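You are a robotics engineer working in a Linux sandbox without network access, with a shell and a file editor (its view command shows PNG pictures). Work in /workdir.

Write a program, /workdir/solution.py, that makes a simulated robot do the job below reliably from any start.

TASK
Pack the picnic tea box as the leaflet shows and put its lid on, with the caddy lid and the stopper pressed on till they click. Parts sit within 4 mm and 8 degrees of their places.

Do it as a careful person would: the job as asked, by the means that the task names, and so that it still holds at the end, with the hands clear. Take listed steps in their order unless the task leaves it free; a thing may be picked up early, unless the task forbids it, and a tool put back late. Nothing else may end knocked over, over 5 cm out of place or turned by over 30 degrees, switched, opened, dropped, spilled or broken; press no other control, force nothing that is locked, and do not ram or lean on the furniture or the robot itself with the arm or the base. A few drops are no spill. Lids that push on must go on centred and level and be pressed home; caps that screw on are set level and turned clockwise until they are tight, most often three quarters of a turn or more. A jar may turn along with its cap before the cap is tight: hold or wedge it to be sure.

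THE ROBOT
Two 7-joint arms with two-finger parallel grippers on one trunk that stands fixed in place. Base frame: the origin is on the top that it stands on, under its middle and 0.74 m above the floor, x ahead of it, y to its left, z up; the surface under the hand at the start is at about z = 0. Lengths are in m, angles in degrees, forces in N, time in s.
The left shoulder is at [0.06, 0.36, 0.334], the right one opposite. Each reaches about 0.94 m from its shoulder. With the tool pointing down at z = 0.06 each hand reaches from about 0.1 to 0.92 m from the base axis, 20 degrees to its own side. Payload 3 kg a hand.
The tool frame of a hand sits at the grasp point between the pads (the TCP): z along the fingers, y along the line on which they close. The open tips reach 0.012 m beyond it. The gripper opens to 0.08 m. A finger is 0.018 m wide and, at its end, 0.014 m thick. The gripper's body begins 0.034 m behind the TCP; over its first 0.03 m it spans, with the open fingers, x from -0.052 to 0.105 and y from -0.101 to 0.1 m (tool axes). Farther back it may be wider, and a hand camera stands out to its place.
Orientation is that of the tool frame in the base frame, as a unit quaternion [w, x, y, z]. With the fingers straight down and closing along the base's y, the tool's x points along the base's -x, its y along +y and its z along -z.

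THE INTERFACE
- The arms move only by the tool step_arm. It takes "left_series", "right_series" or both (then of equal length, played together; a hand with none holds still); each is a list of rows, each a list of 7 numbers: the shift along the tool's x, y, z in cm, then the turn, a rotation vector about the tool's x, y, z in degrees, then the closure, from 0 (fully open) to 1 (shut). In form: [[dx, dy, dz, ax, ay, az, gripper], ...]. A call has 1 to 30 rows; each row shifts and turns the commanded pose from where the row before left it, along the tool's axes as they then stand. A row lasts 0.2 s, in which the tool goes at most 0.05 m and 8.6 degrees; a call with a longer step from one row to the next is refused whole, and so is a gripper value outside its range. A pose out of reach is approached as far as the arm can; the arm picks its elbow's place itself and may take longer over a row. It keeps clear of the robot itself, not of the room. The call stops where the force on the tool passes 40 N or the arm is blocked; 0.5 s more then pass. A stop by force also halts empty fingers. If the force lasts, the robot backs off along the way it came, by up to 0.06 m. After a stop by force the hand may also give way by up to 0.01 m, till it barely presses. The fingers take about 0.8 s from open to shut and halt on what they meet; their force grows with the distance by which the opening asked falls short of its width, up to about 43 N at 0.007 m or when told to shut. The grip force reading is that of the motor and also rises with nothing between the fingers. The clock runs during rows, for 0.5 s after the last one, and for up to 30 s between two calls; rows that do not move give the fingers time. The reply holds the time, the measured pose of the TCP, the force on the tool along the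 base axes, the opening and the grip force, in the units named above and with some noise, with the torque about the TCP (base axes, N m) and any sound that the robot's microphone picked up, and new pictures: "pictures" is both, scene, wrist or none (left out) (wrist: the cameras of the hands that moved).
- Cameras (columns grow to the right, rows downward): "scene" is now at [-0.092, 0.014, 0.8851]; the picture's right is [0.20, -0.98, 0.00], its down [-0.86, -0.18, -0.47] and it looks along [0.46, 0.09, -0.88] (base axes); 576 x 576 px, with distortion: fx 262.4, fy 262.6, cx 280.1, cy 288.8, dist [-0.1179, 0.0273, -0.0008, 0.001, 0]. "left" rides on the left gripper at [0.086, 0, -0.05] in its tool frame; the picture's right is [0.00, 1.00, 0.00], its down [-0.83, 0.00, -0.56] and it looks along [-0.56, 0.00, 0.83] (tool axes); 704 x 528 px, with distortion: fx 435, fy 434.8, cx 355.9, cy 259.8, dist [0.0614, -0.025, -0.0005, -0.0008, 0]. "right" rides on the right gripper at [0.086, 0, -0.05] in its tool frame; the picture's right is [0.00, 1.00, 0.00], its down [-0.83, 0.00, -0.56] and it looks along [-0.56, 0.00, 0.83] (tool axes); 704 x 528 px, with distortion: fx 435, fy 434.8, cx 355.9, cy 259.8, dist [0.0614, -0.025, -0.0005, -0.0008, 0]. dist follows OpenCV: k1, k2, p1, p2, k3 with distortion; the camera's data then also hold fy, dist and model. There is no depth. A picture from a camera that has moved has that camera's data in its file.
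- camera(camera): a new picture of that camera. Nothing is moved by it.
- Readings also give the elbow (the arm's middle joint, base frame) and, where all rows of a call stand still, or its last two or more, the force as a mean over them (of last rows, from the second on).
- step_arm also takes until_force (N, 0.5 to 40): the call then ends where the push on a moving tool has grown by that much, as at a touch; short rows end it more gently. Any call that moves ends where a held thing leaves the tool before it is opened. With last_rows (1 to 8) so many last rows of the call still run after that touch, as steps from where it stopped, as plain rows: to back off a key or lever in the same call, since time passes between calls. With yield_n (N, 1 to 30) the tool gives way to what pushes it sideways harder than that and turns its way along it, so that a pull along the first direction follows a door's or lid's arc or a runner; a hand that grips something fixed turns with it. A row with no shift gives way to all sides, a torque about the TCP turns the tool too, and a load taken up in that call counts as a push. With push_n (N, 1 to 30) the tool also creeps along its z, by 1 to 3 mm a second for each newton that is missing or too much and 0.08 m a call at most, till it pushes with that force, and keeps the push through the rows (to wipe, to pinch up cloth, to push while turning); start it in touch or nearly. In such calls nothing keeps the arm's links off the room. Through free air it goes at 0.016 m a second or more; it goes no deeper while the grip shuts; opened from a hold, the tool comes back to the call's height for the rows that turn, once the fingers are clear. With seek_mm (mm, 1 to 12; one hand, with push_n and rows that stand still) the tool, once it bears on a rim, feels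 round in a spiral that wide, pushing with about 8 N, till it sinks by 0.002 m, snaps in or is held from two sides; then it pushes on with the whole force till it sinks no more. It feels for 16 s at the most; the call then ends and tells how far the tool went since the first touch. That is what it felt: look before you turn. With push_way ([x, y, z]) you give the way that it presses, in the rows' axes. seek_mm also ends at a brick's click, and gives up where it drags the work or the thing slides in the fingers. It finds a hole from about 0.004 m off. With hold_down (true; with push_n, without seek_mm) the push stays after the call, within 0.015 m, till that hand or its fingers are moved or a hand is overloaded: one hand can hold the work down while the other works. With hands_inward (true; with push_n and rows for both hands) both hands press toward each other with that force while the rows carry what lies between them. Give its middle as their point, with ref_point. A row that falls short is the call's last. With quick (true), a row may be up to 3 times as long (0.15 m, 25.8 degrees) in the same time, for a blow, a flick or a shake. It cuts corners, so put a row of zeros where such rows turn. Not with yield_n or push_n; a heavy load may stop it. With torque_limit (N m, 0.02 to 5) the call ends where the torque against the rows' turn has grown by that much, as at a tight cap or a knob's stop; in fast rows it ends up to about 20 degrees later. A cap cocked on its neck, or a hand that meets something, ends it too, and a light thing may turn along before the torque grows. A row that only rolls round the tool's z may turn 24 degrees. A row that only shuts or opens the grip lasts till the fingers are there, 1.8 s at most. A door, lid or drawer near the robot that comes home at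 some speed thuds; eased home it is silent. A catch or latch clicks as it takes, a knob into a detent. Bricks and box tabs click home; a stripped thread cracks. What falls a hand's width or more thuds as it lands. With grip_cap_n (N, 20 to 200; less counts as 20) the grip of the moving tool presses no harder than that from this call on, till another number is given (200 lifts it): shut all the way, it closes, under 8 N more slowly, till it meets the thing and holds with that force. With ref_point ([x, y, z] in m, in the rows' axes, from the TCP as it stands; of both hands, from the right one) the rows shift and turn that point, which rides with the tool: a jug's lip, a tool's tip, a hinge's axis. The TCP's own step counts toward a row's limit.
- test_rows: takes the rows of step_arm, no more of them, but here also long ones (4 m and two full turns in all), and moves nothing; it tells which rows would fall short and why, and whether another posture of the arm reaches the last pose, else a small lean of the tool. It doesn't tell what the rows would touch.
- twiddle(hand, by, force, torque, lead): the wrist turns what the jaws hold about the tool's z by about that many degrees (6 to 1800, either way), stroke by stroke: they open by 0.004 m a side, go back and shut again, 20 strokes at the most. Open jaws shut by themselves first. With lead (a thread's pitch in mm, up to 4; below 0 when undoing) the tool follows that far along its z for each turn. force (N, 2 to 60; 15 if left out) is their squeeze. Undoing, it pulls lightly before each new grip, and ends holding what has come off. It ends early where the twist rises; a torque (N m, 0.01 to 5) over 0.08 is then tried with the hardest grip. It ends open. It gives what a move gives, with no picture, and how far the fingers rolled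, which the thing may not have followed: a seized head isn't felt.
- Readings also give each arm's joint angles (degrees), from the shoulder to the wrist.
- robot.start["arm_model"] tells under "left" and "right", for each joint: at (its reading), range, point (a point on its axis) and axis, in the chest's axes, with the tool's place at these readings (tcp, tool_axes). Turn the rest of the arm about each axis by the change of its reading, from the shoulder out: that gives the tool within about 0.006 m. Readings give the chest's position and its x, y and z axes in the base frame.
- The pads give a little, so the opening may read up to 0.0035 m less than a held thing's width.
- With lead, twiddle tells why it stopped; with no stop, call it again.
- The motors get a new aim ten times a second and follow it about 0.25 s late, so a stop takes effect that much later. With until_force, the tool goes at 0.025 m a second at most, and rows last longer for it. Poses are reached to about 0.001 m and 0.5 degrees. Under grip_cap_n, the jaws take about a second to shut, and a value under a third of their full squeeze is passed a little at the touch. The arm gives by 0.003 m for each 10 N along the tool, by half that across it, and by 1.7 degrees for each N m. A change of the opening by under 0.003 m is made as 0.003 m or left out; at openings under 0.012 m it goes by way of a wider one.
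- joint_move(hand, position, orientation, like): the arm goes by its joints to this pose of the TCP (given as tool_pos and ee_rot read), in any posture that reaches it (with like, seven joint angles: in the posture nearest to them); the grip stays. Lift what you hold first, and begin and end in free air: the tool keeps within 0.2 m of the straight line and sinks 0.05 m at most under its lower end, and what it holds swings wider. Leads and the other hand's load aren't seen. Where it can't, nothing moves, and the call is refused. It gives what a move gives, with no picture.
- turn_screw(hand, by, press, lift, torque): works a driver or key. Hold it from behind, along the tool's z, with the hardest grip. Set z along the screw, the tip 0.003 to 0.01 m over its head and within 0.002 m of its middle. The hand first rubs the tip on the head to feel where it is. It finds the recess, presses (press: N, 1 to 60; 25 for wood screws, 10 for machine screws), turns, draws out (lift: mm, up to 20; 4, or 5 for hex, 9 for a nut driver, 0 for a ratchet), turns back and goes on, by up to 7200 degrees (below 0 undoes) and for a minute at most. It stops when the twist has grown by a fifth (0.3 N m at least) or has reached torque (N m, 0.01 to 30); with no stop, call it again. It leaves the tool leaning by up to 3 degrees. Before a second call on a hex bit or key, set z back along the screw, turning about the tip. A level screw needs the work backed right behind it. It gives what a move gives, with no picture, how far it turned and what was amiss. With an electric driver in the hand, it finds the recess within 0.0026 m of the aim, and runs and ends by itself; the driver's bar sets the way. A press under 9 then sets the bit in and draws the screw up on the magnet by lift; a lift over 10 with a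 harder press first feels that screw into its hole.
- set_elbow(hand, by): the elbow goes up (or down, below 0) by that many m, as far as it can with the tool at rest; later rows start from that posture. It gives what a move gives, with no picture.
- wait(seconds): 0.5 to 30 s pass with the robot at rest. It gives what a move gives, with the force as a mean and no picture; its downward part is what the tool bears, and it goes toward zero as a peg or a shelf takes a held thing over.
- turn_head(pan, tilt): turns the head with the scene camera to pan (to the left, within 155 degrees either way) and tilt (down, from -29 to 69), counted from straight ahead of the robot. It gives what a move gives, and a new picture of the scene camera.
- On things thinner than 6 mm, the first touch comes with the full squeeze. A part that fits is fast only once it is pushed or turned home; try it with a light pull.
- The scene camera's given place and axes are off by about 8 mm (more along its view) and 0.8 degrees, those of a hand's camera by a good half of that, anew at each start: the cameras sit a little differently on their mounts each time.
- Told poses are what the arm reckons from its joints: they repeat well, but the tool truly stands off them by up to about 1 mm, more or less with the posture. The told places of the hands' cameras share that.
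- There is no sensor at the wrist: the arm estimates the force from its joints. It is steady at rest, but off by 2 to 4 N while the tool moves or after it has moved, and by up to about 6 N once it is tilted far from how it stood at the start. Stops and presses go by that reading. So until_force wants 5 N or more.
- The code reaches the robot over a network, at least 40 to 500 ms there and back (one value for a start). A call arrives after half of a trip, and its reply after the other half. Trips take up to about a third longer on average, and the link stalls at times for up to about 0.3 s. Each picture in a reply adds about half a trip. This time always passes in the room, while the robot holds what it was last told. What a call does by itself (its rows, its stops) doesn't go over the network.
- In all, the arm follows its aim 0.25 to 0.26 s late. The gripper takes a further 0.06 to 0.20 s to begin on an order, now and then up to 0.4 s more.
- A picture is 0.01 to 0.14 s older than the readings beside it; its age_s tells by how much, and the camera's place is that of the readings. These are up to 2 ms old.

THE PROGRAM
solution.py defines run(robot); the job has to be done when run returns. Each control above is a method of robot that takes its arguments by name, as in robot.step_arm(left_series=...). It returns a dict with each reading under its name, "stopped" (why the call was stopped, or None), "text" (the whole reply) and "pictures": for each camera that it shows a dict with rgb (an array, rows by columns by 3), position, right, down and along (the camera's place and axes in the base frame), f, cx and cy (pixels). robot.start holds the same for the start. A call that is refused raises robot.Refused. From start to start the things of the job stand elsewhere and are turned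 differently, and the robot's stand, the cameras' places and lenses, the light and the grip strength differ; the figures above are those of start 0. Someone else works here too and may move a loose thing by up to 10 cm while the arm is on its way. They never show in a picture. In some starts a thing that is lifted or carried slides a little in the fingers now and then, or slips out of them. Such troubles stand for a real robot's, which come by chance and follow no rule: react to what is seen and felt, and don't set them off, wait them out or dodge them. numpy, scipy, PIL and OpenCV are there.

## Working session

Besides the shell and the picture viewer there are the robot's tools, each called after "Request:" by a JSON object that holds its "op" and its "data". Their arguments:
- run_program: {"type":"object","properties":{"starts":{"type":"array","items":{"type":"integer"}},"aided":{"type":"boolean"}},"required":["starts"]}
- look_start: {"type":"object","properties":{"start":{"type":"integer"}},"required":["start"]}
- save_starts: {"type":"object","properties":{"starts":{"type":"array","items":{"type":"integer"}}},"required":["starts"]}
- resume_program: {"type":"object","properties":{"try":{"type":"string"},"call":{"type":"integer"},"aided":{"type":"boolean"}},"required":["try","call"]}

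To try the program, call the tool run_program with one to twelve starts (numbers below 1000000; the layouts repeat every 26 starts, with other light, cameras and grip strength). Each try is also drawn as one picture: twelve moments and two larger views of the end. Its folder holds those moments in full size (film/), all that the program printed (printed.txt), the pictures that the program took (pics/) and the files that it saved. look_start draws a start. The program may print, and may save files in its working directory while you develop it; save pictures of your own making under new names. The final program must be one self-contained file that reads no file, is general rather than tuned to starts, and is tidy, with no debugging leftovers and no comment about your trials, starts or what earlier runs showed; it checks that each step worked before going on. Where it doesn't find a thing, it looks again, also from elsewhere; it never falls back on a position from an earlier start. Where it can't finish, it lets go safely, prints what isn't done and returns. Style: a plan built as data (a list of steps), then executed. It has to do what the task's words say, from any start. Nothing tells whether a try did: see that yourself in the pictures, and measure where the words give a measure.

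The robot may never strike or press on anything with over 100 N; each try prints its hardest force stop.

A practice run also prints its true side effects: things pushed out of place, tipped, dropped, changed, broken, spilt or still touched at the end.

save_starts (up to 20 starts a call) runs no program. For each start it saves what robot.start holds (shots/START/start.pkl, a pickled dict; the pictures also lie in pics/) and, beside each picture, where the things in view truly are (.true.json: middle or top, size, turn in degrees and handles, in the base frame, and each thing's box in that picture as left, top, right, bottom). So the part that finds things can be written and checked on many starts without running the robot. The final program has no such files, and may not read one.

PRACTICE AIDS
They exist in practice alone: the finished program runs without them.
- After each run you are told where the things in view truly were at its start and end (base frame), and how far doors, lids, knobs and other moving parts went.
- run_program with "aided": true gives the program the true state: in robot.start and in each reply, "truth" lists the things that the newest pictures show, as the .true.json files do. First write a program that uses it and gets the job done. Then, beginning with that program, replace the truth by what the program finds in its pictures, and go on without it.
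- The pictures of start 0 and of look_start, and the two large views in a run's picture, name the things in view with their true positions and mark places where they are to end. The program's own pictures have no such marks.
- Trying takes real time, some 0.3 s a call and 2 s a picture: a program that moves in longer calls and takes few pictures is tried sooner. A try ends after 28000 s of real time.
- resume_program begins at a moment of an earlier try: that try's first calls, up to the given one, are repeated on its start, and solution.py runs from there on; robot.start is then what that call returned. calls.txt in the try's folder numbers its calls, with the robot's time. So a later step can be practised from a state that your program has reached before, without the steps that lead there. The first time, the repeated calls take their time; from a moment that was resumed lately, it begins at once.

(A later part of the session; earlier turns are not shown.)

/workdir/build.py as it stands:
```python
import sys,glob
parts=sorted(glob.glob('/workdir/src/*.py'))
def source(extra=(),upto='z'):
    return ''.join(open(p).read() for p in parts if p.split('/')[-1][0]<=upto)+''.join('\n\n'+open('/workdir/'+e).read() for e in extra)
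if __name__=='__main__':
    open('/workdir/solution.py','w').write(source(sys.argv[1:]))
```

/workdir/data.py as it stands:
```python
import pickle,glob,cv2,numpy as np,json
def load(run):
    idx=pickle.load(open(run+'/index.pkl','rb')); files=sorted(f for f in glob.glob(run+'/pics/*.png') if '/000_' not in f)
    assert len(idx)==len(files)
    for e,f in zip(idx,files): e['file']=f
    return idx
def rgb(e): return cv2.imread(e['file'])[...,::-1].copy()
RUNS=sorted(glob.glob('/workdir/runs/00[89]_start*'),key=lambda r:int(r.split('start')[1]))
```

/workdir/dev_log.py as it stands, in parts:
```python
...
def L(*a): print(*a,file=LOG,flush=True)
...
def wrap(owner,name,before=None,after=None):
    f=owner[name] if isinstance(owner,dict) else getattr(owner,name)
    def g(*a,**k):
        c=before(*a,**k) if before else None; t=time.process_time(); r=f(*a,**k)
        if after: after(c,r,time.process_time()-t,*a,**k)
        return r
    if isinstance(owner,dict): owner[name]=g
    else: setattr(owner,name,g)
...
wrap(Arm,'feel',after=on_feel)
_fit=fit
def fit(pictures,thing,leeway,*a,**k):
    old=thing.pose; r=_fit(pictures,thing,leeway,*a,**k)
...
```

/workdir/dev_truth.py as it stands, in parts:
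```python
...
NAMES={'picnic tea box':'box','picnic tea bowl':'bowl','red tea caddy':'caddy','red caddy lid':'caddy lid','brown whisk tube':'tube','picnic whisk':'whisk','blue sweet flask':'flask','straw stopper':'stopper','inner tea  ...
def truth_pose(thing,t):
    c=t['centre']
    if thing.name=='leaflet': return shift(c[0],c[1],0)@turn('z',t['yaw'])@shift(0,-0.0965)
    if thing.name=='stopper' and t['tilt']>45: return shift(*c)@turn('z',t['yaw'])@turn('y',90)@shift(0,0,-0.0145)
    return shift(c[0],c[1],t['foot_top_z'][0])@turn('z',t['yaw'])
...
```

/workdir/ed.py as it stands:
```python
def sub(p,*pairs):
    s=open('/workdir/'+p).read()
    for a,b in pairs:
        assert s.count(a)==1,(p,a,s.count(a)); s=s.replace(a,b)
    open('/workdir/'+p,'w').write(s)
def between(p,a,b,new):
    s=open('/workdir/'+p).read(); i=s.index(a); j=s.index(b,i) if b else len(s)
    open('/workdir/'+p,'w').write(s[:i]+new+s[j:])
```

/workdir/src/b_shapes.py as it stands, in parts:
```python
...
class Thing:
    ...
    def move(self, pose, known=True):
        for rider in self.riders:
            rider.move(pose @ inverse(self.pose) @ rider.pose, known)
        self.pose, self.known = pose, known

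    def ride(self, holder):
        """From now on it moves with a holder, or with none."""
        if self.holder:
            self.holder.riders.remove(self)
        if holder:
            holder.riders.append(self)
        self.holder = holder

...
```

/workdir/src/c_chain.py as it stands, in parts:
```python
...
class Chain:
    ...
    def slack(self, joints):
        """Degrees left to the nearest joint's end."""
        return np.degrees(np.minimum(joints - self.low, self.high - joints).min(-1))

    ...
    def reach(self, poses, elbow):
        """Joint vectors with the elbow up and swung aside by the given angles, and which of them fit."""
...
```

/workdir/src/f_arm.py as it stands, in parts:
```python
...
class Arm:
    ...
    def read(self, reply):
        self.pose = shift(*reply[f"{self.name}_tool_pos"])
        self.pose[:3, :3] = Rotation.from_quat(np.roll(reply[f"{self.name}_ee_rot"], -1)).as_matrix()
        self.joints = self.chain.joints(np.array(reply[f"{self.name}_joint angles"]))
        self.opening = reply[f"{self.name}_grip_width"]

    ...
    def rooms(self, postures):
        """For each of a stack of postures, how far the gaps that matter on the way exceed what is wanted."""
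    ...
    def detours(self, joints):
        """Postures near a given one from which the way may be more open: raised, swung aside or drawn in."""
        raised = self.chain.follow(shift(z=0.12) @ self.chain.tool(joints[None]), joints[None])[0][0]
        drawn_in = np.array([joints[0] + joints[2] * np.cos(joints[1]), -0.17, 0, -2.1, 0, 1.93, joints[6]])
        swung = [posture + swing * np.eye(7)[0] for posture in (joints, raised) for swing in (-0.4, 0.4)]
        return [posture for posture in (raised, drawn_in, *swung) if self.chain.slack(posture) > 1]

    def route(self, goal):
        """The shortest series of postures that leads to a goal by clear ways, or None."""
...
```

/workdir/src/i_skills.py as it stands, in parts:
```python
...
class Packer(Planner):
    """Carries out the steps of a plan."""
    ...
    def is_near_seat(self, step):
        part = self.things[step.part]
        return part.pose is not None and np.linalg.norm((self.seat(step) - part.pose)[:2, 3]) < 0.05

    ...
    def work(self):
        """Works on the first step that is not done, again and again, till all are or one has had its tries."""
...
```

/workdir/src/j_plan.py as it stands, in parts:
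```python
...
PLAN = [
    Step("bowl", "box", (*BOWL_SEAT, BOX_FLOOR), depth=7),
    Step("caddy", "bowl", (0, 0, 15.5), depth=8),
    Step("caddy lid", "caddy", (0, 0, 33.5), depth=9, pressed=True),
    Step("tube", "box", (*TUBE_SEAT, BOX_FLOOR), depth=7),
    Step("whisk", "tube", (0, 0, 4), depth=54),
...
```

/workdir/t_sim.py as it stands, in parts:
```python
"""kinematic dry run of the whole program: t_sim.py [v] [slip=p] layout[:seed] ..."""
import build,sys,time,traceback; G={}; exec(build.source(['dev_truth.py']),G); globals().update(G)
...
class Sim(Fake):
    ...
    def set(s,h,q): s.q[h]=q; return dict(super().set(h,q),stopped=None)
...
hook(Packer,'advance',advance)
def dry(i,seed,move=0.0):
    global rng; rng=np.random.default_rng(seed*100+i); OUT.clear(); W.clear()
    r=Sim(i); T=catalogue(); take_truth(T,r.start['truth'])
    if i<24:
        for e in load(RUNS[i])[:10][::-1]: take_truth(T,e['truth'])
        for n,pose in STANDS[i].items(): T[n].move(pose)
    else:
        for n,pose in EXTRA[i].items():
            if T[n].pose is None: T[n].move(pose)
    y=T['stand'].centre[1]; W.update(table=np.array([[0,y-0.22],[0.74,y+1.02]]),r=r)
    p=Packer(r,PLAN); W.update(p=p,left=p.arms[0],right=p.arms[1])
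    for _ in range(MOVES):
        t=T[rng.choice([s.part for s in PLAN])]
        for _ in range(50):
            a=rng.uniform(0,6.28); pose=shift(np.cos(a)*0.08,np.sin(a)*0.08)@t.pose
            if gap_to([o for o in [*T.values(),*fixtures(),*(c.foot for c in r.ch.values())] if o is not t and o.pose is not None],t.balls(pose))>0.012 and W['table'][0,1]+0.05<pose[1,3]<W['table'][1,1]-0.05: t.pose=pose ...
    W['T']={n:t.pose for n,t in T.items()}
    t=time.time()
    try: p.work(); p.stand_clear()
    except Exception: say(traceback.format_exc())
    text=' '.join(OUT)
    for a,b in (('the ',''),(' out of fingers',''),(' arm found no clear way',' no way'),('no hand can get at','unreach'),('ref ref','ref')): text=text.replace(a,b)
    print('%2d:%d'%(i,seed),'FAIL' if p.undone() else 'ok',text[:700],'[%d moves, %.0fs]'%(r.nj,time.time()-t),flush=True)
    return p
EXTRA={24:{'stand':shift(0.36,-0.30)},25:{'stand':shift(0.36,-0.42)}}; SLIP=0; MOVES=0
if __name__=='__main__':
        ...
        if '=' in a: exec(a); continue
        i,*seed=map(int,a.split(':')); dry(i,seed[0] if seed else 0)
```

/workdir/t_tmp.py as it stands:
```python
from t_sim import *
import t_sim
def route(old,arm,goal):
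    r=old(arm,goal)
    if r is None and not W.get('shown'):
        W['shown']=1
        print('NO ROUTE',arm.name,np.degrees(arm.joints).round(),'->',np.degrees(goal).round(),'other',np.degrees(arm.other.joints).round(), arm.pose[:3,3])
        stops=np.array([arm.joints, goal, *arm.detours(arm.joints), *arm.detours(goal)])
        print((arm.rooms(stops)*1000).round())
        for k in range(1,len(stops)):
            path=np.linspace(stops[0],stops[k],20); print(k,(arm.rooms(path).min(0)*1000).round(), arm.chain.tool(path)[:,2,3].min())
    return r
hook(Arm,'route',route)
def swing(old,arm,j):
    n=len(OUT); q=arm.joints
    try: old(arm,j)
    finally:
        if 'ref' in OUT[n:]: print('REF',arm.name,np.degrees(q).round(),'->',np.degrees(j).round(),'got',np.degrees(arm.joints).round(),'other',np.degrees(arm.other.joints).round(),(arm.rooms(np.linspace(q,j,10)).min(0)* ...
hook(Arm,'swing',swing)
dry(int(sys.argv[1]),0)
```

```bash
cd /workdir; cut -c1-420 tmp/stress1.txt; ./lg 17_14 'STEP stopper' '' | head -70
```

```text
 0:1 ok |bol r2 |cay l0 |cad r0 |tue r0 |whk r0 |flk l38 down r0 |str r45 down r24 r0 |try l0 |sce l10 |lid l38 [104 moves, 70s]
 1:1 ok |bol l2 |cay r0 |cad r10 |tue l0 |whk l0 |flk l0 |str l0 down l0 down r24 r10 |try r0 |sce r0 |lid r0 [93 moves, 50s]
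 2:1 ok |bol l24 down l2 |cay r0 |cad l0 |tue r0 |whk r0 |flk l0 |str <unreach stopper> l20 down r24 l0 |try l0 |sce r0 |lid l30 [136 moves, 81s]
 3:1 ok |bol l2 |cay r0 |cad r45 down l0 |tue l24 down l0 |whk l0 |flk l0 |str l0 down r24 r10 |try r0 |sce r30 |lid r24 [106 moves, 83s]
 4:1 ok |bol r2 |cay r0 |cad l0 |tue l10 |whk l0 |flk l10 |str l24 l0 |try l0 |sce r0 SLIP scoop case [ 0.47 -0.16] tilt 0 <scoop case slipped> l0 |lid l30 [89 moves, 296s]
 5:1 ok |bol l2 |cay l0 |cad r10 |tue l0 |whk r20 |flk l10 |str r24 r0 |try l0 |sce r0 |lid r0 [116 moves, 379s]
 6:1 ok |bol r2 |cay r0 |cad l0 |tue l0 |whk l0 |flk r0 |str r24 l0 |try l0 |sce PUSH scoop case r20 [ 0. -6.] r0 |lid l52 [97 moves, 623s]
 7:1 ok |bol l2 |cay r10 |cad r52 down r10 |tue r38 down r0 |whk r0 |flk r0 |str r30 r0 |try l0 |sce r0 |lid r0 [100 moves, 539s]
 8:1 ok |bol r2 |cay l10 |cad r0 |tue r0 ref |whk r0 ref |flk r10 |str r24 r10 |try l10 |sce PUSH scoop case l0 [-3. 20.] l20 |lid l30 [87 moves, 77s]
 9:1 ok |bol l2 |cay l0 |cad r45 down l0 |tue l0 |whk r20 |flk r0 |str r30 down r0 down r24 r0 SLIP stopper [ 0.44 -0.3 ] tilt 90 <stopper slipped> r0 down r24 r0 |try r0 |sce r10 |lid r0 [113 moves, 88s]
10:1 ok |bol l2 |cay r0 |cad r45 down r0 |tue l0 |whk l10 |flk r38 down l0 |str r24 r0 |try l0 |sce r0 |lid r0 [122 moves, 61s]
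11:1 ok |bol l2 |cay l10 |cad r0 |tue l0 |whk r30 |flk r0 |str r24 r10 |try r0 |sce <unreach scoop case> ref <unreach scoop case> ref l10 ref BLOCK foot <left hand fell short> l10 ref BLOCK foot <left hand fell short> l10 ref BLOCK foot <left hand fell short> l10 ref BLOCK foot <left hand fell short> l10 ref BLOCK foot <left hand fell short> l10 ref BLOCK foot <left hand fell short> l10 ref BLOCK foot <left hand fell
12:1 ok |bol l2 |cay l0 |cad l0 |tue l0 |whk l0 |flk l0 |str r24 l10 |try l0 |sce PUSH scoop case r24 [-3. -9.] r0 |lid r0 [96 moves, 76s]
13:1 ok |bol l2 |cay r0 |cad r0 |tue l0 |whk l20 |flk r38 down r0 |str r0 down r24 r0 |try r0 |sce r0 |lid r0 [98 moves, 73s]
14:1 FAIL |bol l2 |cay l10 |cad <unreach caddy lid> PUSH box l0 [1. 3.] <unreach caddy lid> l10 ref |tue r0 SLIP tube [ 0.46 -0.52] tilt 180 <tube slipped> r38 down <tube cannot be put down as it is held> down r38 down <tube cannot be put down as it is held> down r38 down <tube cannot be put down as it is held> down r38 down <tube cannot be put down as it is held> down l30 down <tube cannot be put down as it is held>
15:1 ok |bol l10 |cay r0 |cad r0 |tue l0 |whk l0 |flk l0 |str l0 down r24 r0 |try r0 |sce r0 |lid r0 [101 moves, 96s]
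16:1 ok |bol r2 |cay l10 |cad r10 |tue r0 |whk l20 |flk <unreach place of flask> r10 |str l24 r10 |try r0 |sce r0 |lid l45 [120 moves, 138s]
17:1 ok |bol r2 |cay l0 |cad l0 |tue l0 |whk l0 |flk r0 |str r24 l0 |try l0 |sce l0 |lid l38 [90 moves, 68s]
18:1 ok |bol r2 |cay r0 |cad r10 ref |tue l0 |whk l20 |flk l0 SLIP flask [ 0.52 -0.06] tilt 0 <flask slipped> l0 |str r0 down r24 l0 |try l0 |sce r0 |lid l20 [105 moves, 111s]
19:1 ok |bol l10 |cay l0 |cad l0 |tue l0 |whk r0 |flk r38 down r0 |str r24 r0 |try r0 |sce r0 |lid r0 [79 moves, 121s]
20:1 FAIL |bol l10 |cay r0 |cad r52 down r0 |tue l0 |whk l0 |flk l0 |str r24 r10 |try r0 |sce <unreach scoop case> <unreach scoop case> <unreach scoop case> <unreach scoop case> <unreach scoop case> <unreach scoop case> <unreach scoop case> <unreach scoop case> <unreach scoop case> <unreach scoop case> <unreach scoop case> <unreach scoop case> <unreach scoop case> <unreach scoop case> <unreach scoop case> [138 moves,
21:1 ok |bol r30 down r2 |cay r10 |cad r0 SLIP caddy lid [ 0.5 -0.4] tilt 0 <caddy lid slipped> r0 |tue r45 down r0 |whk l0 |flk r20 down r0 down l0 |str r24 r20 |try l0 |sce r10 |lid r0 [115 moves, 199s]
22:1 ok |bol r2 |cay r0 |cad r52 down r0 |tue r0 |whk r0 |flk r10 |str l20 down r24 r0 |try l0 |sce l0 |lid l30 [91 moves, 108s]
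23:1 ok |bol l2 |cay r0 |cad r24 |tue l0 |whk r0 |flk <unreach flask> r60 down r0 |str r24 r0 |try r0 |sce r0 |lid r0 [100 moves, 102s]
24:1 ok |bol r2 |cay l0 |cad l0 |tue l0 |whk l0 SLIP whisk [ 0.29 -0.3 ] tilt 97 <whisk slipped> l20 down l0 |flk l24 down l0 |str l24 l0 |try l0 |sce r0 |lid l30 SLIP lid [0.31 0.52] tilt 0 <lid slipped> l10 [112 moves, 126s]
25:1 ok |bol l2 SLIP bowl [ 0.12 -0.1 ] tilt 0 <bowl slipped> l2 |cay l0 |cad r20 |tue r0 |whk r0 |flk l10 |str r24 r10 |try l0 |sce l0 |lid l52 [110 moves, 77s]
=== STEP stopper 311 708s
 plan stopper None 3s
 plan stopper right lean 30 to 30 score 8.6 (24, 0.0) 5s
320 739s r 1 p [232.4 -528. 199.7] F [-1. -1. 0.8] w 29.1 g 0 
322 pic stopper True 0.96/107 mv [1.1 0. ] err [0.1 -0.2 -0.5] tilt 90.0/90
323 743s r 8 p [232.9 -528.9 47.1] F [0.2 -0.3 -0.1] w 29.1 g 0 
325 pic still stopper True 0.97/99
326 747s r 7 uf8 p [234.1 -528.9 16.2] F [-0.9 0.7 0.1] w 29.1 g 0 
327 748s r 1 p [234.1 -528.9 16.2] F [-0.9 0.7 0.1] w 15.7 g 43 
328 749s r 3 p [233.9 -528.8 27.7] F [0.3 -0.1 -1.1] w 15.7 g 43 
329 752s r 9 p [233.8 -527.9 201.1] F [-1.1 -0.2 -1. ] w 15.7 g 43 
331 754s r 1 p [370.7 -410.2 200. ] F [-0.1 0.5 -1.7] w 15.7 g 43 
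332 761s r 30 uf8 p [371.6 -410.3 51.1] F [-0.8 1.5 0.1] w 15.7 g 43 
333 763s r 4 uf8 p [370.6 -410. 30.8] F [-0.8 0.4 0.4] w 15.7 g 44 
334 766s r 14 uf6 p [370.7 -410. 15.9] F [-0.6 0.6 0.8] w 15.7 g 43 STOP r13: touch 
 LOWER stopper [0.3 0. 0.1]
 release stopper z 8.2 in box [78.2 -244.1 8.2]
335 767s r 1 p [370.7 -410. 15.8] F [-0.5 0.5 0.8] w 28.6 g 0 
336 768s r 4 p [370.5 -409.8 35.8] F [0.8 0.4 0. ] w 28.6 g 0 
337 771s r 9 p [370.6 -409.4 199.8] F [-0.7 0.2 -0.7] w 28.6 g 0 
=== STEP stopper 337 771s
 plan stopper None 3s
 plan stopper right lean 0 to 0 score 11.2 (24, 0.0) 2s
339 778s r 1 p [370.5 -409.8 199.6] F [0.3 -0.9 -0.1] w 28.6 g 0 
341 pic stopper True 0.95/105 mv [-0.2 3.1] err [-0.2 0.1 -0.5] tilt 90.0/90
342 782s r 8 p [370.2 -406.7 47.2] F [1.2 0.5 1.2] w 28.6 g 0 
344 pic still stopper True 0.96/91
345 785s r 7 uf8 p [370.5 -406.6 12.7] F [0.6 -0.6 1.4] w 28.6 g 0 
346 786s r 1 p [370.4 -406.6 12.6] F [0.6 -0.5 1.4] w 15.4 g 43 
347 788s r 3 p [370.7 -406.2 24.8] F [0. -1.3 1.1] w 15.4 g 43 
348 790s r 9 p [370.7 -407.2 200.4] F [0. -0.8 0.8] w 15.4 g 43 
350 792s r 1 p [490.3 -380.2 200.1] F [0.5 -0.1 0.9] w 15.4 g 43 
351 799s r 30 uf8 p [490.2 -379.7 53. ] F [0.1 -1.1 1.3] w 15.4 g 43 
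352 801s r 6 uf8 p [490.5 -379.8 27.4] F [-0.1 -1. 1.3] w 15.4 g 43 
353 804s r 14 uf6 p [490.6 -379.9 12.1] F [0.8 -0.9 0.6] w 15.4 g 43 STOP r14: touch 
 LOWER stopper [0.6 -0.1 0.1]
 release stopper z 7.9 in box [193. -197.8 7.9]
354 806s r 1 p [490.5 -379.9 12. ] F [0.5 -0.9 0. ] w 29.3 g 0 
355 807s r 5 p [490.6 -379.8 32. ] F [0.2 -0.6 -0.3] w 29.3 g 0 
356 810s r 9 p [491. -379.5 200.2] F [0.6 0.4 1.3] w 29.3 g 0 
=== STEP stopper 356 810s
 plan stopper right lean 30 to 60 score 6.9 (24, 0.0) 3s
359 pic stand True 0.98/161 mv [0.8 0.4] 
362 pic364 824s r 1 p [490.6 -380.7 199.8] F [0.4 -1. 1.4] w 29.3 g 0 
 stopper True 0.94/105 mv [-0.3 -0.2] err [-0.3 -0.2 0.5] tilt 90.0/90
365 827s r 8 p [489.9 -380.5 47. ] F [1.1 -2.8 1.2] w 29.3 g 0 
367 pic still stopper True 0.89/64
368 831s r 7 uf8 p [490.4 -379.5 16. ] F [-0.5 -2. 1.9] w 29.3 g 0 
369 832s r 1 p [490.3 -379.7 15.6] F [-0.4 -2.2 1.7] w 15.4 g 43 
370 833s r 3 p [490.5 -379.9 28.1] F [0. -1.3 1.5] w 15.4 g 43 
371 836s r 9 p [490.2 -380.9 200.1] F [0.8 -2.6 0.6] w 15.4 g 43 
!!! SETBACK Setback('the right arm found no clear way')
!!! SETBACK Setback('the right arm found no clear way')
!!! SETBACK Setback('the right arm found no clear way')
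!!! SETBACK Setback('the right arm found no clear way')
!!! SETBACK Setback('the right arm found no clear way')
!!! SETBACK Setback('the right arm found no clear way')
!!! SETBACK Setback('the right arm found no clear way')
!!! SETBACK Setback('the right arm found no clear way')
!!! SETBACK Setback('the right arm found no clear way')
!!! SETBACK Setback('the right arm found no clear way')
!!! SETBACK Setback('the right arm found no clear way')
!!! SETBACK Setback('the right arm found no clear way')
!!! SETBACK Setback('the right arm found no clear way')
372 861s r 30 uf6 p [492. -380.9 155.5] F [-0.2 -2.1 2.7] w 15.4 g 43 
373 868s r 30 uf6 p [491.5 -381.1 110. ] F [0.2 -2.9 2.3] w 15.4 g 43 
374 874s r 30 uf6 p [489.5 -380.9 64.4] F [0.7 -1.9 2.7] w 15.4 g 43 
375 881s r 30 uf6 p [491. -381.3 19.8] F [0.3 -2.2 2.1] w 15.4 g 43 
376 883s r 14 uf6 p [490.7 -381.3 15. ] F [0.6 -2.3 2.9] w 15.4 g 44 STOP r6: touch 
 release stopper z 7.5 in box [193.2 -199.2 7.5]
```

View /workdir/runs/017_start23/film.png

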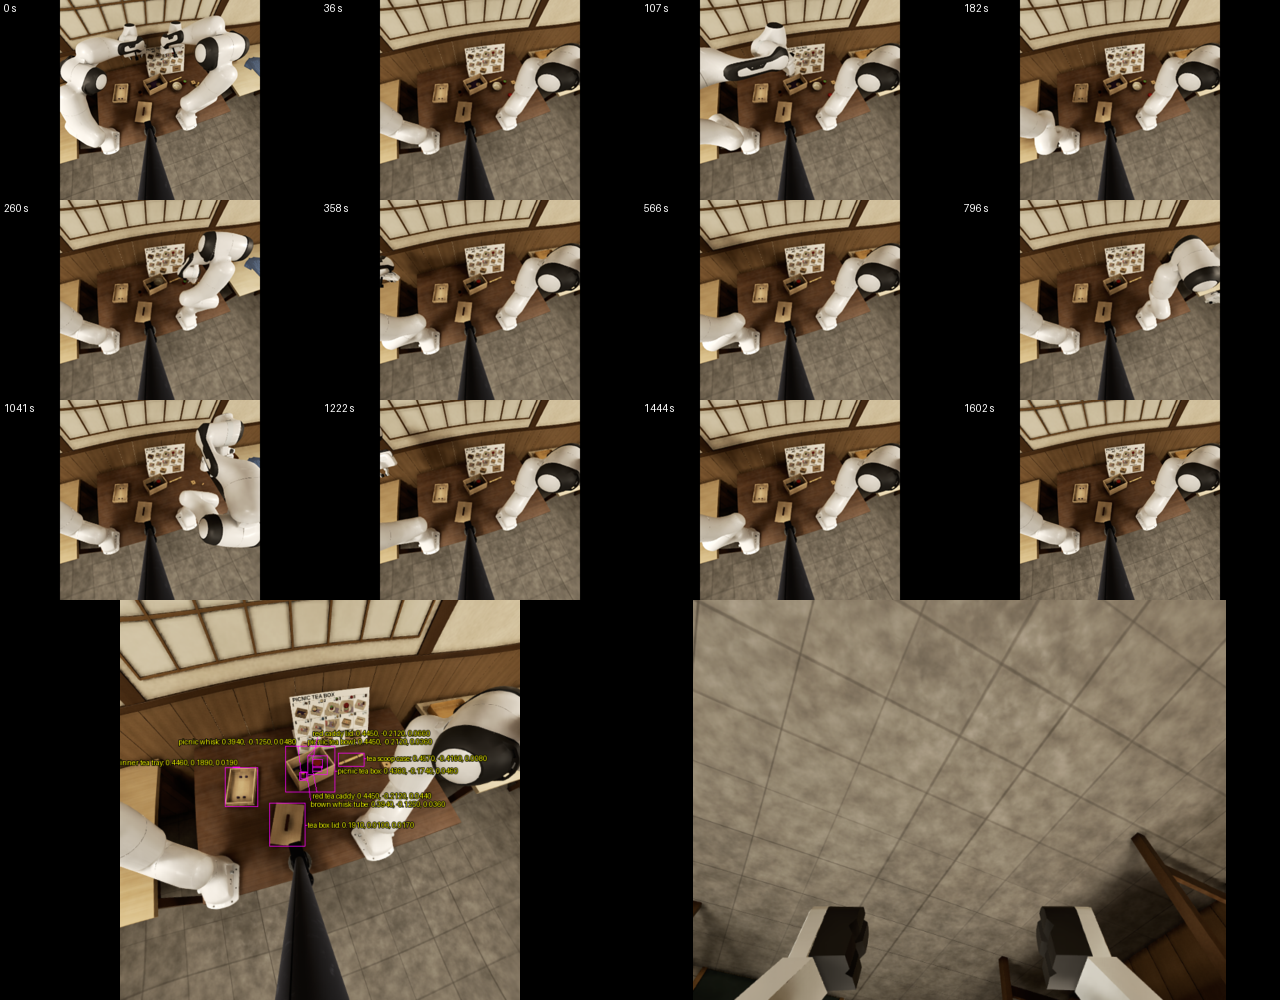

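```bash
cd /workdir; grep -n "accept flask" runs/017_start23/log.txt | head; ./lg 17_23 'STEP flask' '' | grep -v "^[0-9]* [0-9]*s [lr] " | cut -c1-170 | head -60; python - <<'E'
import pickle,numpy as np
R=pickle.load(open('/workdir/runs/017_start23/rec.pkl','rb'))
seen=None
for r in R:
    for t in r['truth']:
        if 'flask' in t['name'] and (seen is None or np.abs(np.array(t['centre'])-seen).max()>0.002): seen=np.array(t['centre']); print(r['n'],seen)
E
```

```text
51:   accept flask 1.29 err [-0.7 -0.7  0.1] tilt 0.0/0 (old)
245:   accept flask 1.55 err [-0.3 -1.   0.1] tilt 0.0/0
248:   accept flask 0.86 err [  6.7 -11.   -7.1] tilt 90.0/0
262:   accept flask 1.34 err [-0.7 -0.7  0.1] tilt 0.0/0
269:   accept flask 0.93 err [  7.7 -11.3  -7.1] tilt 90.0/0
292:   accept flask 1.32 err [-0.4 -0.8  0.1] tilt 0.0/0
295:   accept flask 1.03 err [-2.   1.7 -7.1] tilt 90.0/0
305:   accept flask 1.58 err [-0.8 -1.1  0.1] tilt 0.0/0
308:   accept flask 1.04 err [-2.6  3.1 -7.1] tilt 90.0/0
318:   accept flask 1.58 err [-0.8 -1.4  0.1] tilt 0.0/0
=== STEP flask 192 480s
 plan flask None 0s
 plan flask None 0s
 plan flask None 8s
!!! SETBACK Lost('no hand can get at the flask')
196 pic accept flask 1.55 err [-0.3 -1. 0.1] tilt 0.0/0
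199 pic accept flask 0.86 err [6.7 -11. -7.1] tilt 90.0/0
202 pic205 pic213 pic216 pic accept flask 1.34 err [-0.7 -0.7 0.1] tilt 0.0/0
223 pic accept flask 0.93 err [7.7 -11.3 -7.1] tilt 90.0/0
230 pic233 pic242 pic245 pic248 pic251 pic accept flask 1.32 err [-0.4 -0.8 0.1] tilt 0.0/0
254 pic accept flask 1.03 err [-2. 1.7 -7.1] tilt 90.0/0
=== STEP flask 254 680s
 plan flask None 1s
 plan flask None 1s
 plan flask None 1s
 plan flask None 3s
 plan box None 0s
!!! SETBACK Lost('no hand can get at the flask')
257 pic accept flask 1.58 err [-0.8 -1.1 0.1] tilt 0.0/0
260 pic accept flask 1.04 err [-2.6 3.1 -7.1] tilt 90.0/0
=== STEP flask 260 706s
 plan flask None 0s
 plan flask None 0s
 plan flask None 1s
 plan flask None 2s
 plan box None 0s
!!! SETBACK Lost('no hand can get at the flask')
263 pic accept flask 1.58 err [-0.8 -1.4 0.1] tilt 0.0/0
266 pic accept flask 0.89 err [9.9 -9.1 -7.1] tilt 90.0/0
269 pic272 pic280 pic283 pic accept flask 1.36 err [-0.3 -0.6 0.1] tilt 0.0/0
290 pic accept flask 0.99 err [-2. 2. -7.1] tilt 90.0/0
=== STEP flask 290 801s
 plan flask None 1s
 plan flask None 1s
 plan flask None 1s
 plan flask None 3s
 plan box None 0s
!!! SETBACK Lost('no hand can get at the flask')
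293 pic accept flask 1.57 err [-0.3 -1.4 0.1] tilt 0.0/0
296 pic accept flask 0.85 err [7.5 -11.7 -7.1] tilt 90.0/0
299 pic302 pic310 pic313 pic accept flask 1.39 err [-0.2 -1. 0.1] tilt 0.0/0
320 pic accept flask 0.85 err [0.2 0.6 -7.1] tilt 90.0/0
327 pic330 pic339 pic342 pic345 pic348 pic accept flask 1.35 err [-0.1 -0.9 0.1] tilt 0.0/0
351 pic accept flask 0.89 err [0.1 0.7 -7.1] tilt 90.0/0
!!! SETBACK Setback('the flask is nowhere to be seen')
354 pic accept flask 1.56 err [-0. -1.3 0.1] tilt 0.0/0
357 pic accept flask 1.06 err [-1.8 3.8 -7.1] tilt 90.0/0
=== STEP flask 357 1007s
 plan flask None 0s
 plan flask None 0s
 plan flask None 0s
 plan flask None 2s
 plan box None 0s
!!! SETBACK Lost('no hand can get at the flask')
360 pic accept flask 1.58 err [-0.9 -1.3 0.1] tilt 0.0/0
363 pic accept flask 1.06 err [-2.3 3.4 -7.1] tilt 90.0/0
=== STEP flask 363 1029s
 plan flask None 1s
 plan flask None 1s
 plan flask None 1s
9 [ 0.105 -0.465  0.028]
```

```bash
cd /workdir; cat rv.py; python rv.py 17_23 196:flask 199:flask 254:flask 223:flask
```

```text
"""rv.py RUN n[:thing,thing] ... -> tmp/a.png"""
from vis import *
def recs(run):
    run=run if '/' in run else glob.glob('/workdir/runs/%03d_start%s'%(int(run.split('_')[0]),run.split('_')[1]))[0]
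    idx=pickle.load(open(run+'/rec.pkl','rb')); files=sorted(f for f in glob.glob(run+'/pics/*.png') if '/000_' not in f)
    for e,f in zip(idx,files): e['file']=f
    return idx
def restore(e,after=True,W=[]):
    if not W: W.extend(world())
    things,arms=W
    for t in things.values(): t.riders=[]; t.move(e['poses'].get(t.name),t.name in e['poses'])
    if after:
        for n,p in e.get('after',{}).items(): things[n].move(p)
    arms[e['hand']].mount=e['mount']
    return things,pic(e,arms)
if __name__=='__main__':
    ims=[]; 
    for a in sys.argv[1:]:
        if '_' in a.split(':')[0]: R={e['n']:e for e in recs(a)}; continue
        n,*rest=a.split(':'); e=R[int(n)]; things,p=restore(e)
        names=[x.replace('-',' ') for x in rest[0].split(',') if x] if rest else list(e.get('after',{}))
        crop=len(rest)>1
        im=draw(p,[things[k] for k in names],crop=528 if crop else None)
        if crop: im=np.pad(im,((0,0),(88,88),(0,0)))
        cv2.putText(im,a,(5,20),0,0.7,(0,255,255),2); ims.append(im)
    sheet(ims,2 if len(ims)>1 else 1)Traceback (most recent call last):
  File "/workdir/rv.py", line 23, in <module>
    im=draw(p,[things[k] for k in names],crop=528 if crop else None)
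  File "/workdir/vis.py", line 19, in draw
    m=p.match(t,0,2); uv=(p.project(carry(t.pose,m.points))-o)*zoom
  File "<string>", line 517, in match
  File "<string>", line 498, in edges
  File "<string>", line 72, in carry
TypeError: 'NoneType' object is not subscriptable
```

View /workdir/tmp/a.png

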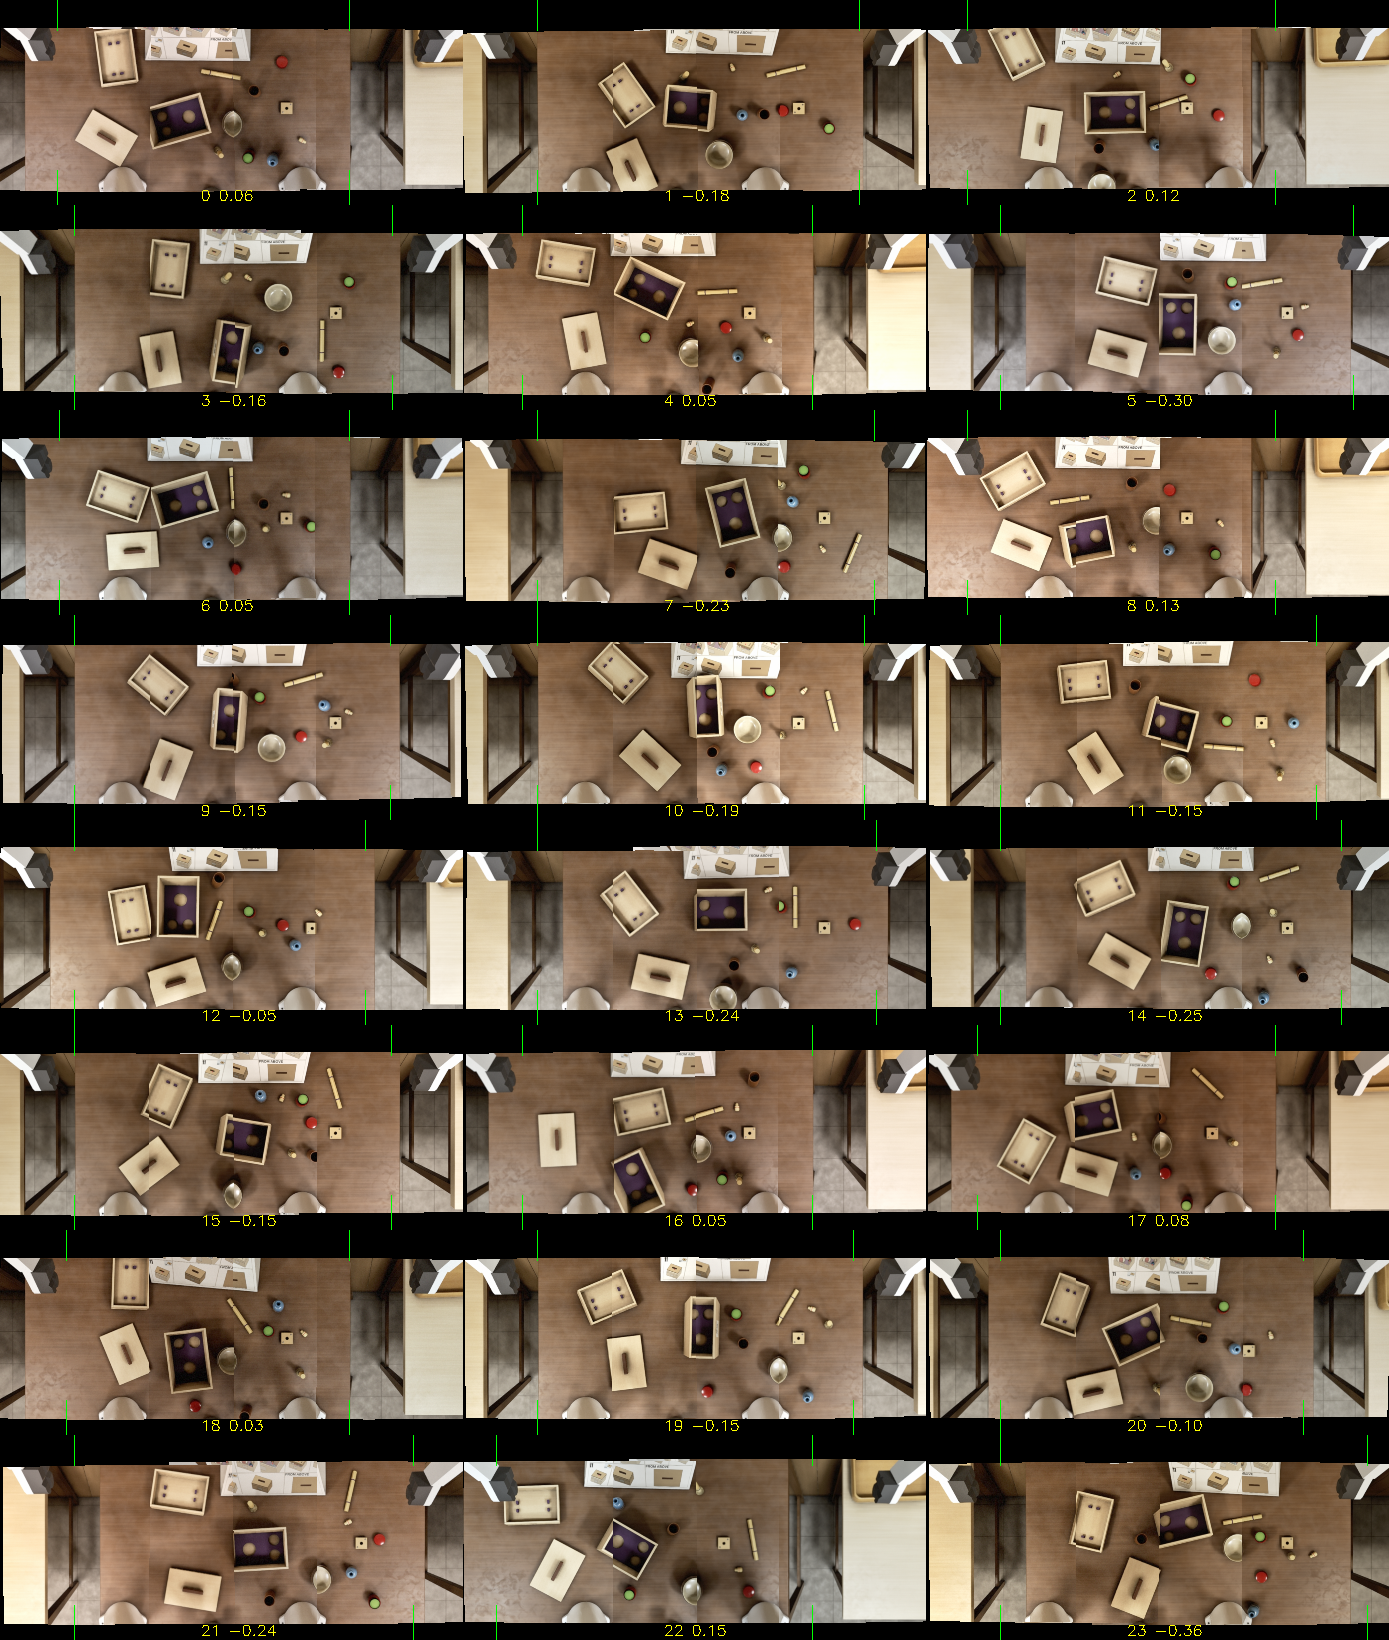

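```bash
cd /workdir; cat vis.py | head -40; python - <<'E'
from ed import *
sub('rv.py',("        crop=len(rest)>1\n","""        for k in names:
            if things[k].pose is None:
                t=[t for r in R.values() if r['n']<=int(n) for t in r['truth'] if NAMES.get(t['name'])==k][-1]; things[k].move(truth_pose(things[k],t))
        crop=len(rest)>1
"""))
E
python rv.py 17_23 196:flask 199:flask 254:flask 223:flask
```

```text
import build,sys,time; exec(build.source(['dev_truth.py']))
from data import *
np.set_printoptions(precision=2,suppress=True,linewidth=220)
class FA:
    def __init__(s,scene): s.scene=scene; s.mount=np.eye(4)
def world():
    things=catalogue(); scene=list(things.values())
    st=pickle.load(open('/workdir/shots/0/start.pkl','rb'))
    scene+=[Chain(st['arm_model'][h],st['chest position']).foot for h in ('left','right')]
    return things,{h:FA(scene) for h in ('left','right')}
def pic(e,arms):
    a=arms[e['hand']]; a.pose=e['tool']; a.opening=e['opening']; return Picture(dict(e['shot'],rgb=rgb(e)),a)
def draw(p,things,crop=None,zoom=1,gamma=0.7,found=True):
    im=(255*(p.shot['rgb']/255.)**gamma).astype(np.uint8)[...,::-1].copy(); o=np.zeros(2)
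    if crop:
        uv=p.project(carry(things[0].pose,things[0].points)); c=(uv.max(0)+uv.min(0))/2; half=(uv.max(0)-uv.min(0)).max()/2*1.15+4; zoom=crop/2/half; o=c-half
    im=cv2.warpAffine(im,np.array([[zoom,0,-o[0]*zoom],[0,zoom,-o[1]*zoom]]),(crop,crop) if crop else (int(704*zoom),int(528*zoom)),flags=cv2.INTER_CUBIC)
    for t in things:
        m=p.match(t,0,2); uv=(p.project(carry(t.pose,m.points))-o)*zoom
        for q,f in zip(uv,m.found): cv2.circle(im,tuple(np.round(q*16).astype(int).tolist()),16,(0,255,0) if f else (255,0,255),-1,cv2.LINE_AA,4)
    return im[::-1,::-1].copy()
def sheet(ims,cols,out='tmp/a.png'):
    ims=list(ims)
    while len(ims)%cols: ims.append(ims[0]*0)
    cv2.imwrite(out,np.vstack([np.hstack(ims[i:i+cols]) for i in range(0,len(ims),cols)]))
def mvec(m): return np.r_[m[:3,3]*1000,np.degrees(Rotation.from_matrix(m[:3,:3]).as_rotvec())]
```

View /workdir/tmp/a.png

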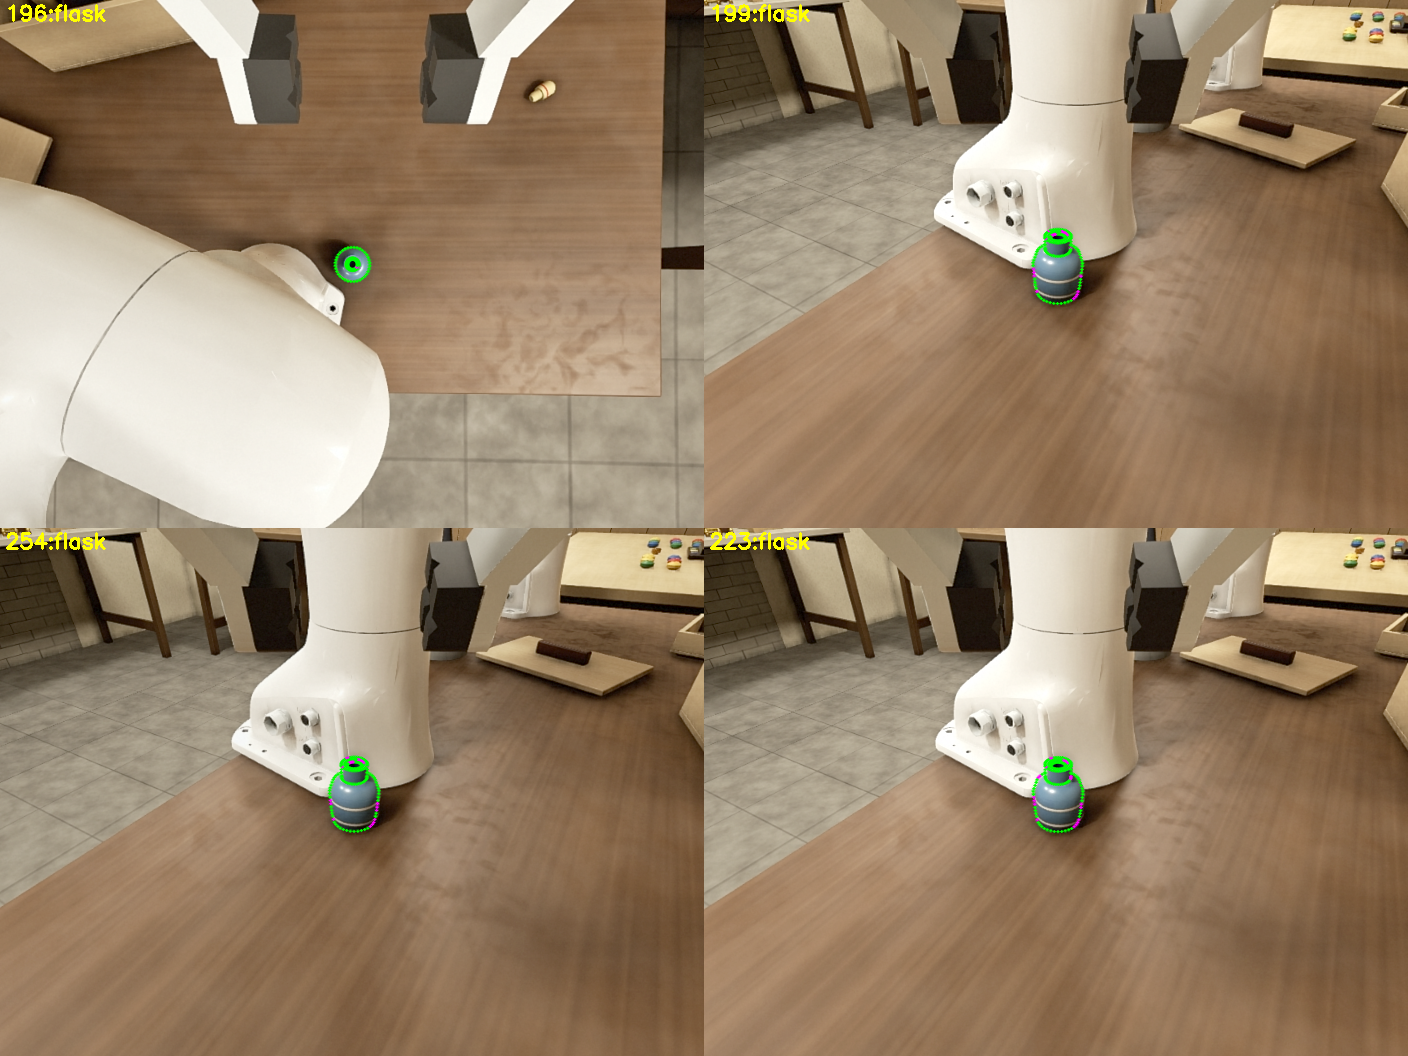

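```bash
cd /workdir; export OMP_NUM_THREADS=1; python - <<'E'
from ed import *
sub('t_sim.py',("""    t=time.time()
    try: p.work()""","""    if state:
        for n,t in p.things.items(): t.move(state.get(n,W['T'][n])); W['T'][n]=t.pose
        for s in PLAN:
            if p.is_near_seat(s): p.things[s.part].ride(p.things[s.holder])
        p.surveyed,p.table=True,W['table']
        for arm in p.arms: arm.read(r.set(arm.name,arm.parking.copy()))
    t=time.time()
    try: p.work()"""),
("def dry(i,seed,move=0.0):","def dry(i,seed,state=None):"),
("""        i,*seed=map""","""        if '@' in a: dry(*recorded(a)); continue
        i,*seed=map"""),
("EXTRA={24","""def recorded(a):
    run,n=a.split('@'); k,i=map(int,run.split('_')); R=pickle.load(open('runs/%03d_start%d/rec.pkl'%(k,i),'rb')); state={}
    for e in R:
        if e['n']<=int(n): state.update(e['poses']); state.update(e.get('after',{}))
    return i%26,0,state
EXTRA={24"""))
sub('t_tmp.py',("dry(int(sys.argv[1]),0)","a=sys.argv[1]\nfor o in sys.argv[2:]: exec(o,vars(t_sim))\ndry(*(recorded(a) if '@' in a else map(int,(a+':0').split(':')[:2])))"))
E
python t_tmp.py 17_14@367 2>&1 | cut -c1-300; sed -n 355,375p runs/017_start14/calls.txt | cut -c1-250
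```

```text
14:0 ok |str r30 r0 |try r0 |sce r0 |lid r0 [24 moves, 14s]
355 807.4 s step_arm
356 809.8 s step_arm
357 815.9 s joint_move
358 817.0 s wait
359 817.1 s camera
360 819.7 s joint_move
361 820.9 s wait
362 821.0 s camera
363 823.6 s joint_move
364 824.5 s step_arm
365 827.2 s step_arm
366 828.4 s wait
367 828.5 s camera
368 830.7 s step_arm
369 831.9 s step_arm
370 833.1 s step_arm
371 836.4 s step_arm
372 861.0 s step_arm
373 867.7 s step_arm
374 874.3 s step_arm
375 880.9 s step_arm
```

```bash
cd /workdir; grep -n "^35[6-9] \|^36[0-4] \|^37[6-9] \|^38[0-9] " runs/017_start14/log.txt | cut -c1-200; grep -n " join l" runs/017_start14/log.txt | tail -4 | cut -c1-200;  tail -5 runs/017_start14/log.txt | cut -c1-200
```

```text
435:356 810s step r 9  p [ 491.  -379.5  200.2] F [0.6 0.4 1.3] w 29.3 g 0   
438:357 816s join r 0  p [ 379.3 -606.4  199.7] F [-0.6 -1.3  2.3] w 29.3 g 0   
439:359 picture r
441:360 820s join r 0  p [ 491.  -379.9  199.7] F [ 0.6 -0.4  0. ] w 29.3 g 0   
442:362 picture r
443:363 824s join r 0  p [ 490.4 -380.8  200. ] F [ 0.4 -1.   1.3] w 29.3 g 0   
444:364 824s step r 1  p [ 490.6 -380.7  199.8] F [ 0.4 -1.   1.4] w 29.3 g 0   
470:376 883s step r 14 {'until_force': 6} p [ 490.7 -381.3   15. ] F [ 0.6 -2.3  2.9] w 15.4 g 44 STOP stopped in row 6 (right hand): touch  
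472:377 884s step r 1  p [ 490.7 -381.3   15.1] F [ 0.5 -2.3  2.4] w 29.3 g 0   
473:378 885s step r 4  p [ 490.7 -382.1   34.6] F [ 2.  -0.9  1.6] w 29.4 g 0   
474:379 888s step r 9  p [ 490.7 -381.7  200. ] F [ 0.  -2.   2.7] w 29.4 g 0   
475:380 891s join r 0  p [ 478.  -553.6  127.4] F [ 0.8 -0.6  1. ] w 29.4 g 0   
476:381 894s join r 0  p [ 378.5 -749.9  178.2] F [ 0.  -0.8  0.5] w 29.4 g 0   
477:382 896s join r 0  p [  90.7 -888.6  326.3] F [ 1.6 -2.   1.4] w 29.4 g 0   
478:383 898s join r 0  p [-257.3 -751.6  518.1] F [ 0.3 -2.2  0.5] w 29.4 g 0   
479:384 900s join r 0  p [-384.3 -596.2  398.9] F [ 0.7 -2.4  0.2] w 29.4 g 0   
385:313 722s join l 0  p [561.5 310.9 395.4] F [ 0.7 -0.3 -0.5] w 32.2 g 0   
386:314 725s join l 0  p [404.2 727.2 396.5] F [ 1.1  0.  -0.7] w 32.2 g 0   
387:315 728s join l 0  p [-21.4 857.1 397.9] F [ 0.5 -1.1 -0.9] w 32.2 g 0   
388:316 730s join l 0  p [-383.4  595.7  398.5] F [-0.1  0.5 -1. ] w 32.2 g 0   
381 894s join r 0  p [ 378.5 -749.9  178.2] F [ 0.  -0.8  0.5] w 29.4 g 0   
382 896s join r 0  p [  90.7 -888.6  326.3] F [ 1.6 -2.   1.4] w 29.4 g 0   
383 898s join r 0  p [-257.3 -751.6  518.1] F [ 0.3 -2.2  0.5] w 29.4 g 0   
384 900s join r 0  p [-384.3 -596.2  398.9] F [ 0.7 -2.4  0.2] w 29.4 g 0   
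END 900s cpu 253
```

```bash
cd /workdir; export OMP_NUM_THREADS=1; cat > t_tmp2.py <<'E'
from t_sim import *
i,_,state=recorded('17_14@367'); R=[e for e in pickle.load(open('runs/017_start14/rec.pkl','rb')) if e['n']==367][0]
r=Sim(14); p=Packer(r,PLAN); W.update(p=p)
for n,t in p.things.items(): t.move(state[n])
for arm in p.arms: arm.read(r.set(arm.name,arm.parking.copy()))
arm=p.arms[1]; pose=R['tool'].copy(); pose[2,3]=0.2; print(pose, p.stand.centre)
for e in np.radians([0,35,-35,70,-70]):
    q,f=arm.chain.reach(pose[None],np.array([e])); q=q[0]; arm.read(r.set('right',q)); arm.opening=0.015
    print(np.degrees(q).round(),f,arm.chain.slack(q).round(),len(arm.detours(q)),(arm.rooms(q[None])*1000).round(), (lambda s:s is not None and len(s))(arm.route(np.r_[arm.parking[:6],q[6]])))
print(np.degrees(arm.chain.low),np.degrees(arm.chain.high))
E
python t_tmp2.py
```

```text
[[-0.87  0.    0.5   0.49]
 [ 0.    1.    0.   -0.38]
 [-0.5   0.   -0.87  0.2 ]
 [ 0.    0.    0.    1.  ]] [ 0.36 -0.59  0.01]
[  10.   -8.    0. -161.   62.  186.  -53.] [ True] 13.0 6 [[ 25.  25. 380.  92.]] 2
[ -24.   -9.   35. -158.   78.  181.  -66.] [ True] 16.0 6 [[ 25.  25. 389.  92.]] 2
[  17.   -8.  -35. -160.  -67.  185.   49.] [ True] 14.0 6 [[ 25.  25. 382.  92.]] 2
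[ -59.  -20.   70. -157.   89.  169.  -71.] [ True] 17.0 6 [[ 25.  25. 335.  92.]] 2
[  52.  -17.  -70. -157.  -85.  175.   63.] [ True] 17.0 6 [[ 25.  -1. 409.  92.]] 2
[-164.  -99. -164. -174. -164.    1. -209.] [164.  99. 164.  -6. 164. 213. 119.]
```

```bash
cd /workdir; export OMP_NUM_THREADS=1; cat > dev_exp.py <<'E'
def run(robot):
    print(robot.start['right_joint angles'],robot.start['left_joint angles'],robot.start['right_tool_pos'],robot.start['right_ee_rot'])
E
python - <<'E'
from ed import *
sub('dev_log.py',("_fit=fit\n","""wrap(Arm,'route',after=lambda c,r,dt,arm,goal:r is None and L('   NO ROUTE',arm.name,np.degrees(arm.joints),np.degrees(goal),arm.rooms(np.array([arm.joints,goal])).ravel()*1000,len(arm.detours(arm.joints)),len(arm.detours(goal))))
_fit=fit
"""))
E
python build.py dev_exp.py
```

```text
(no output)
```

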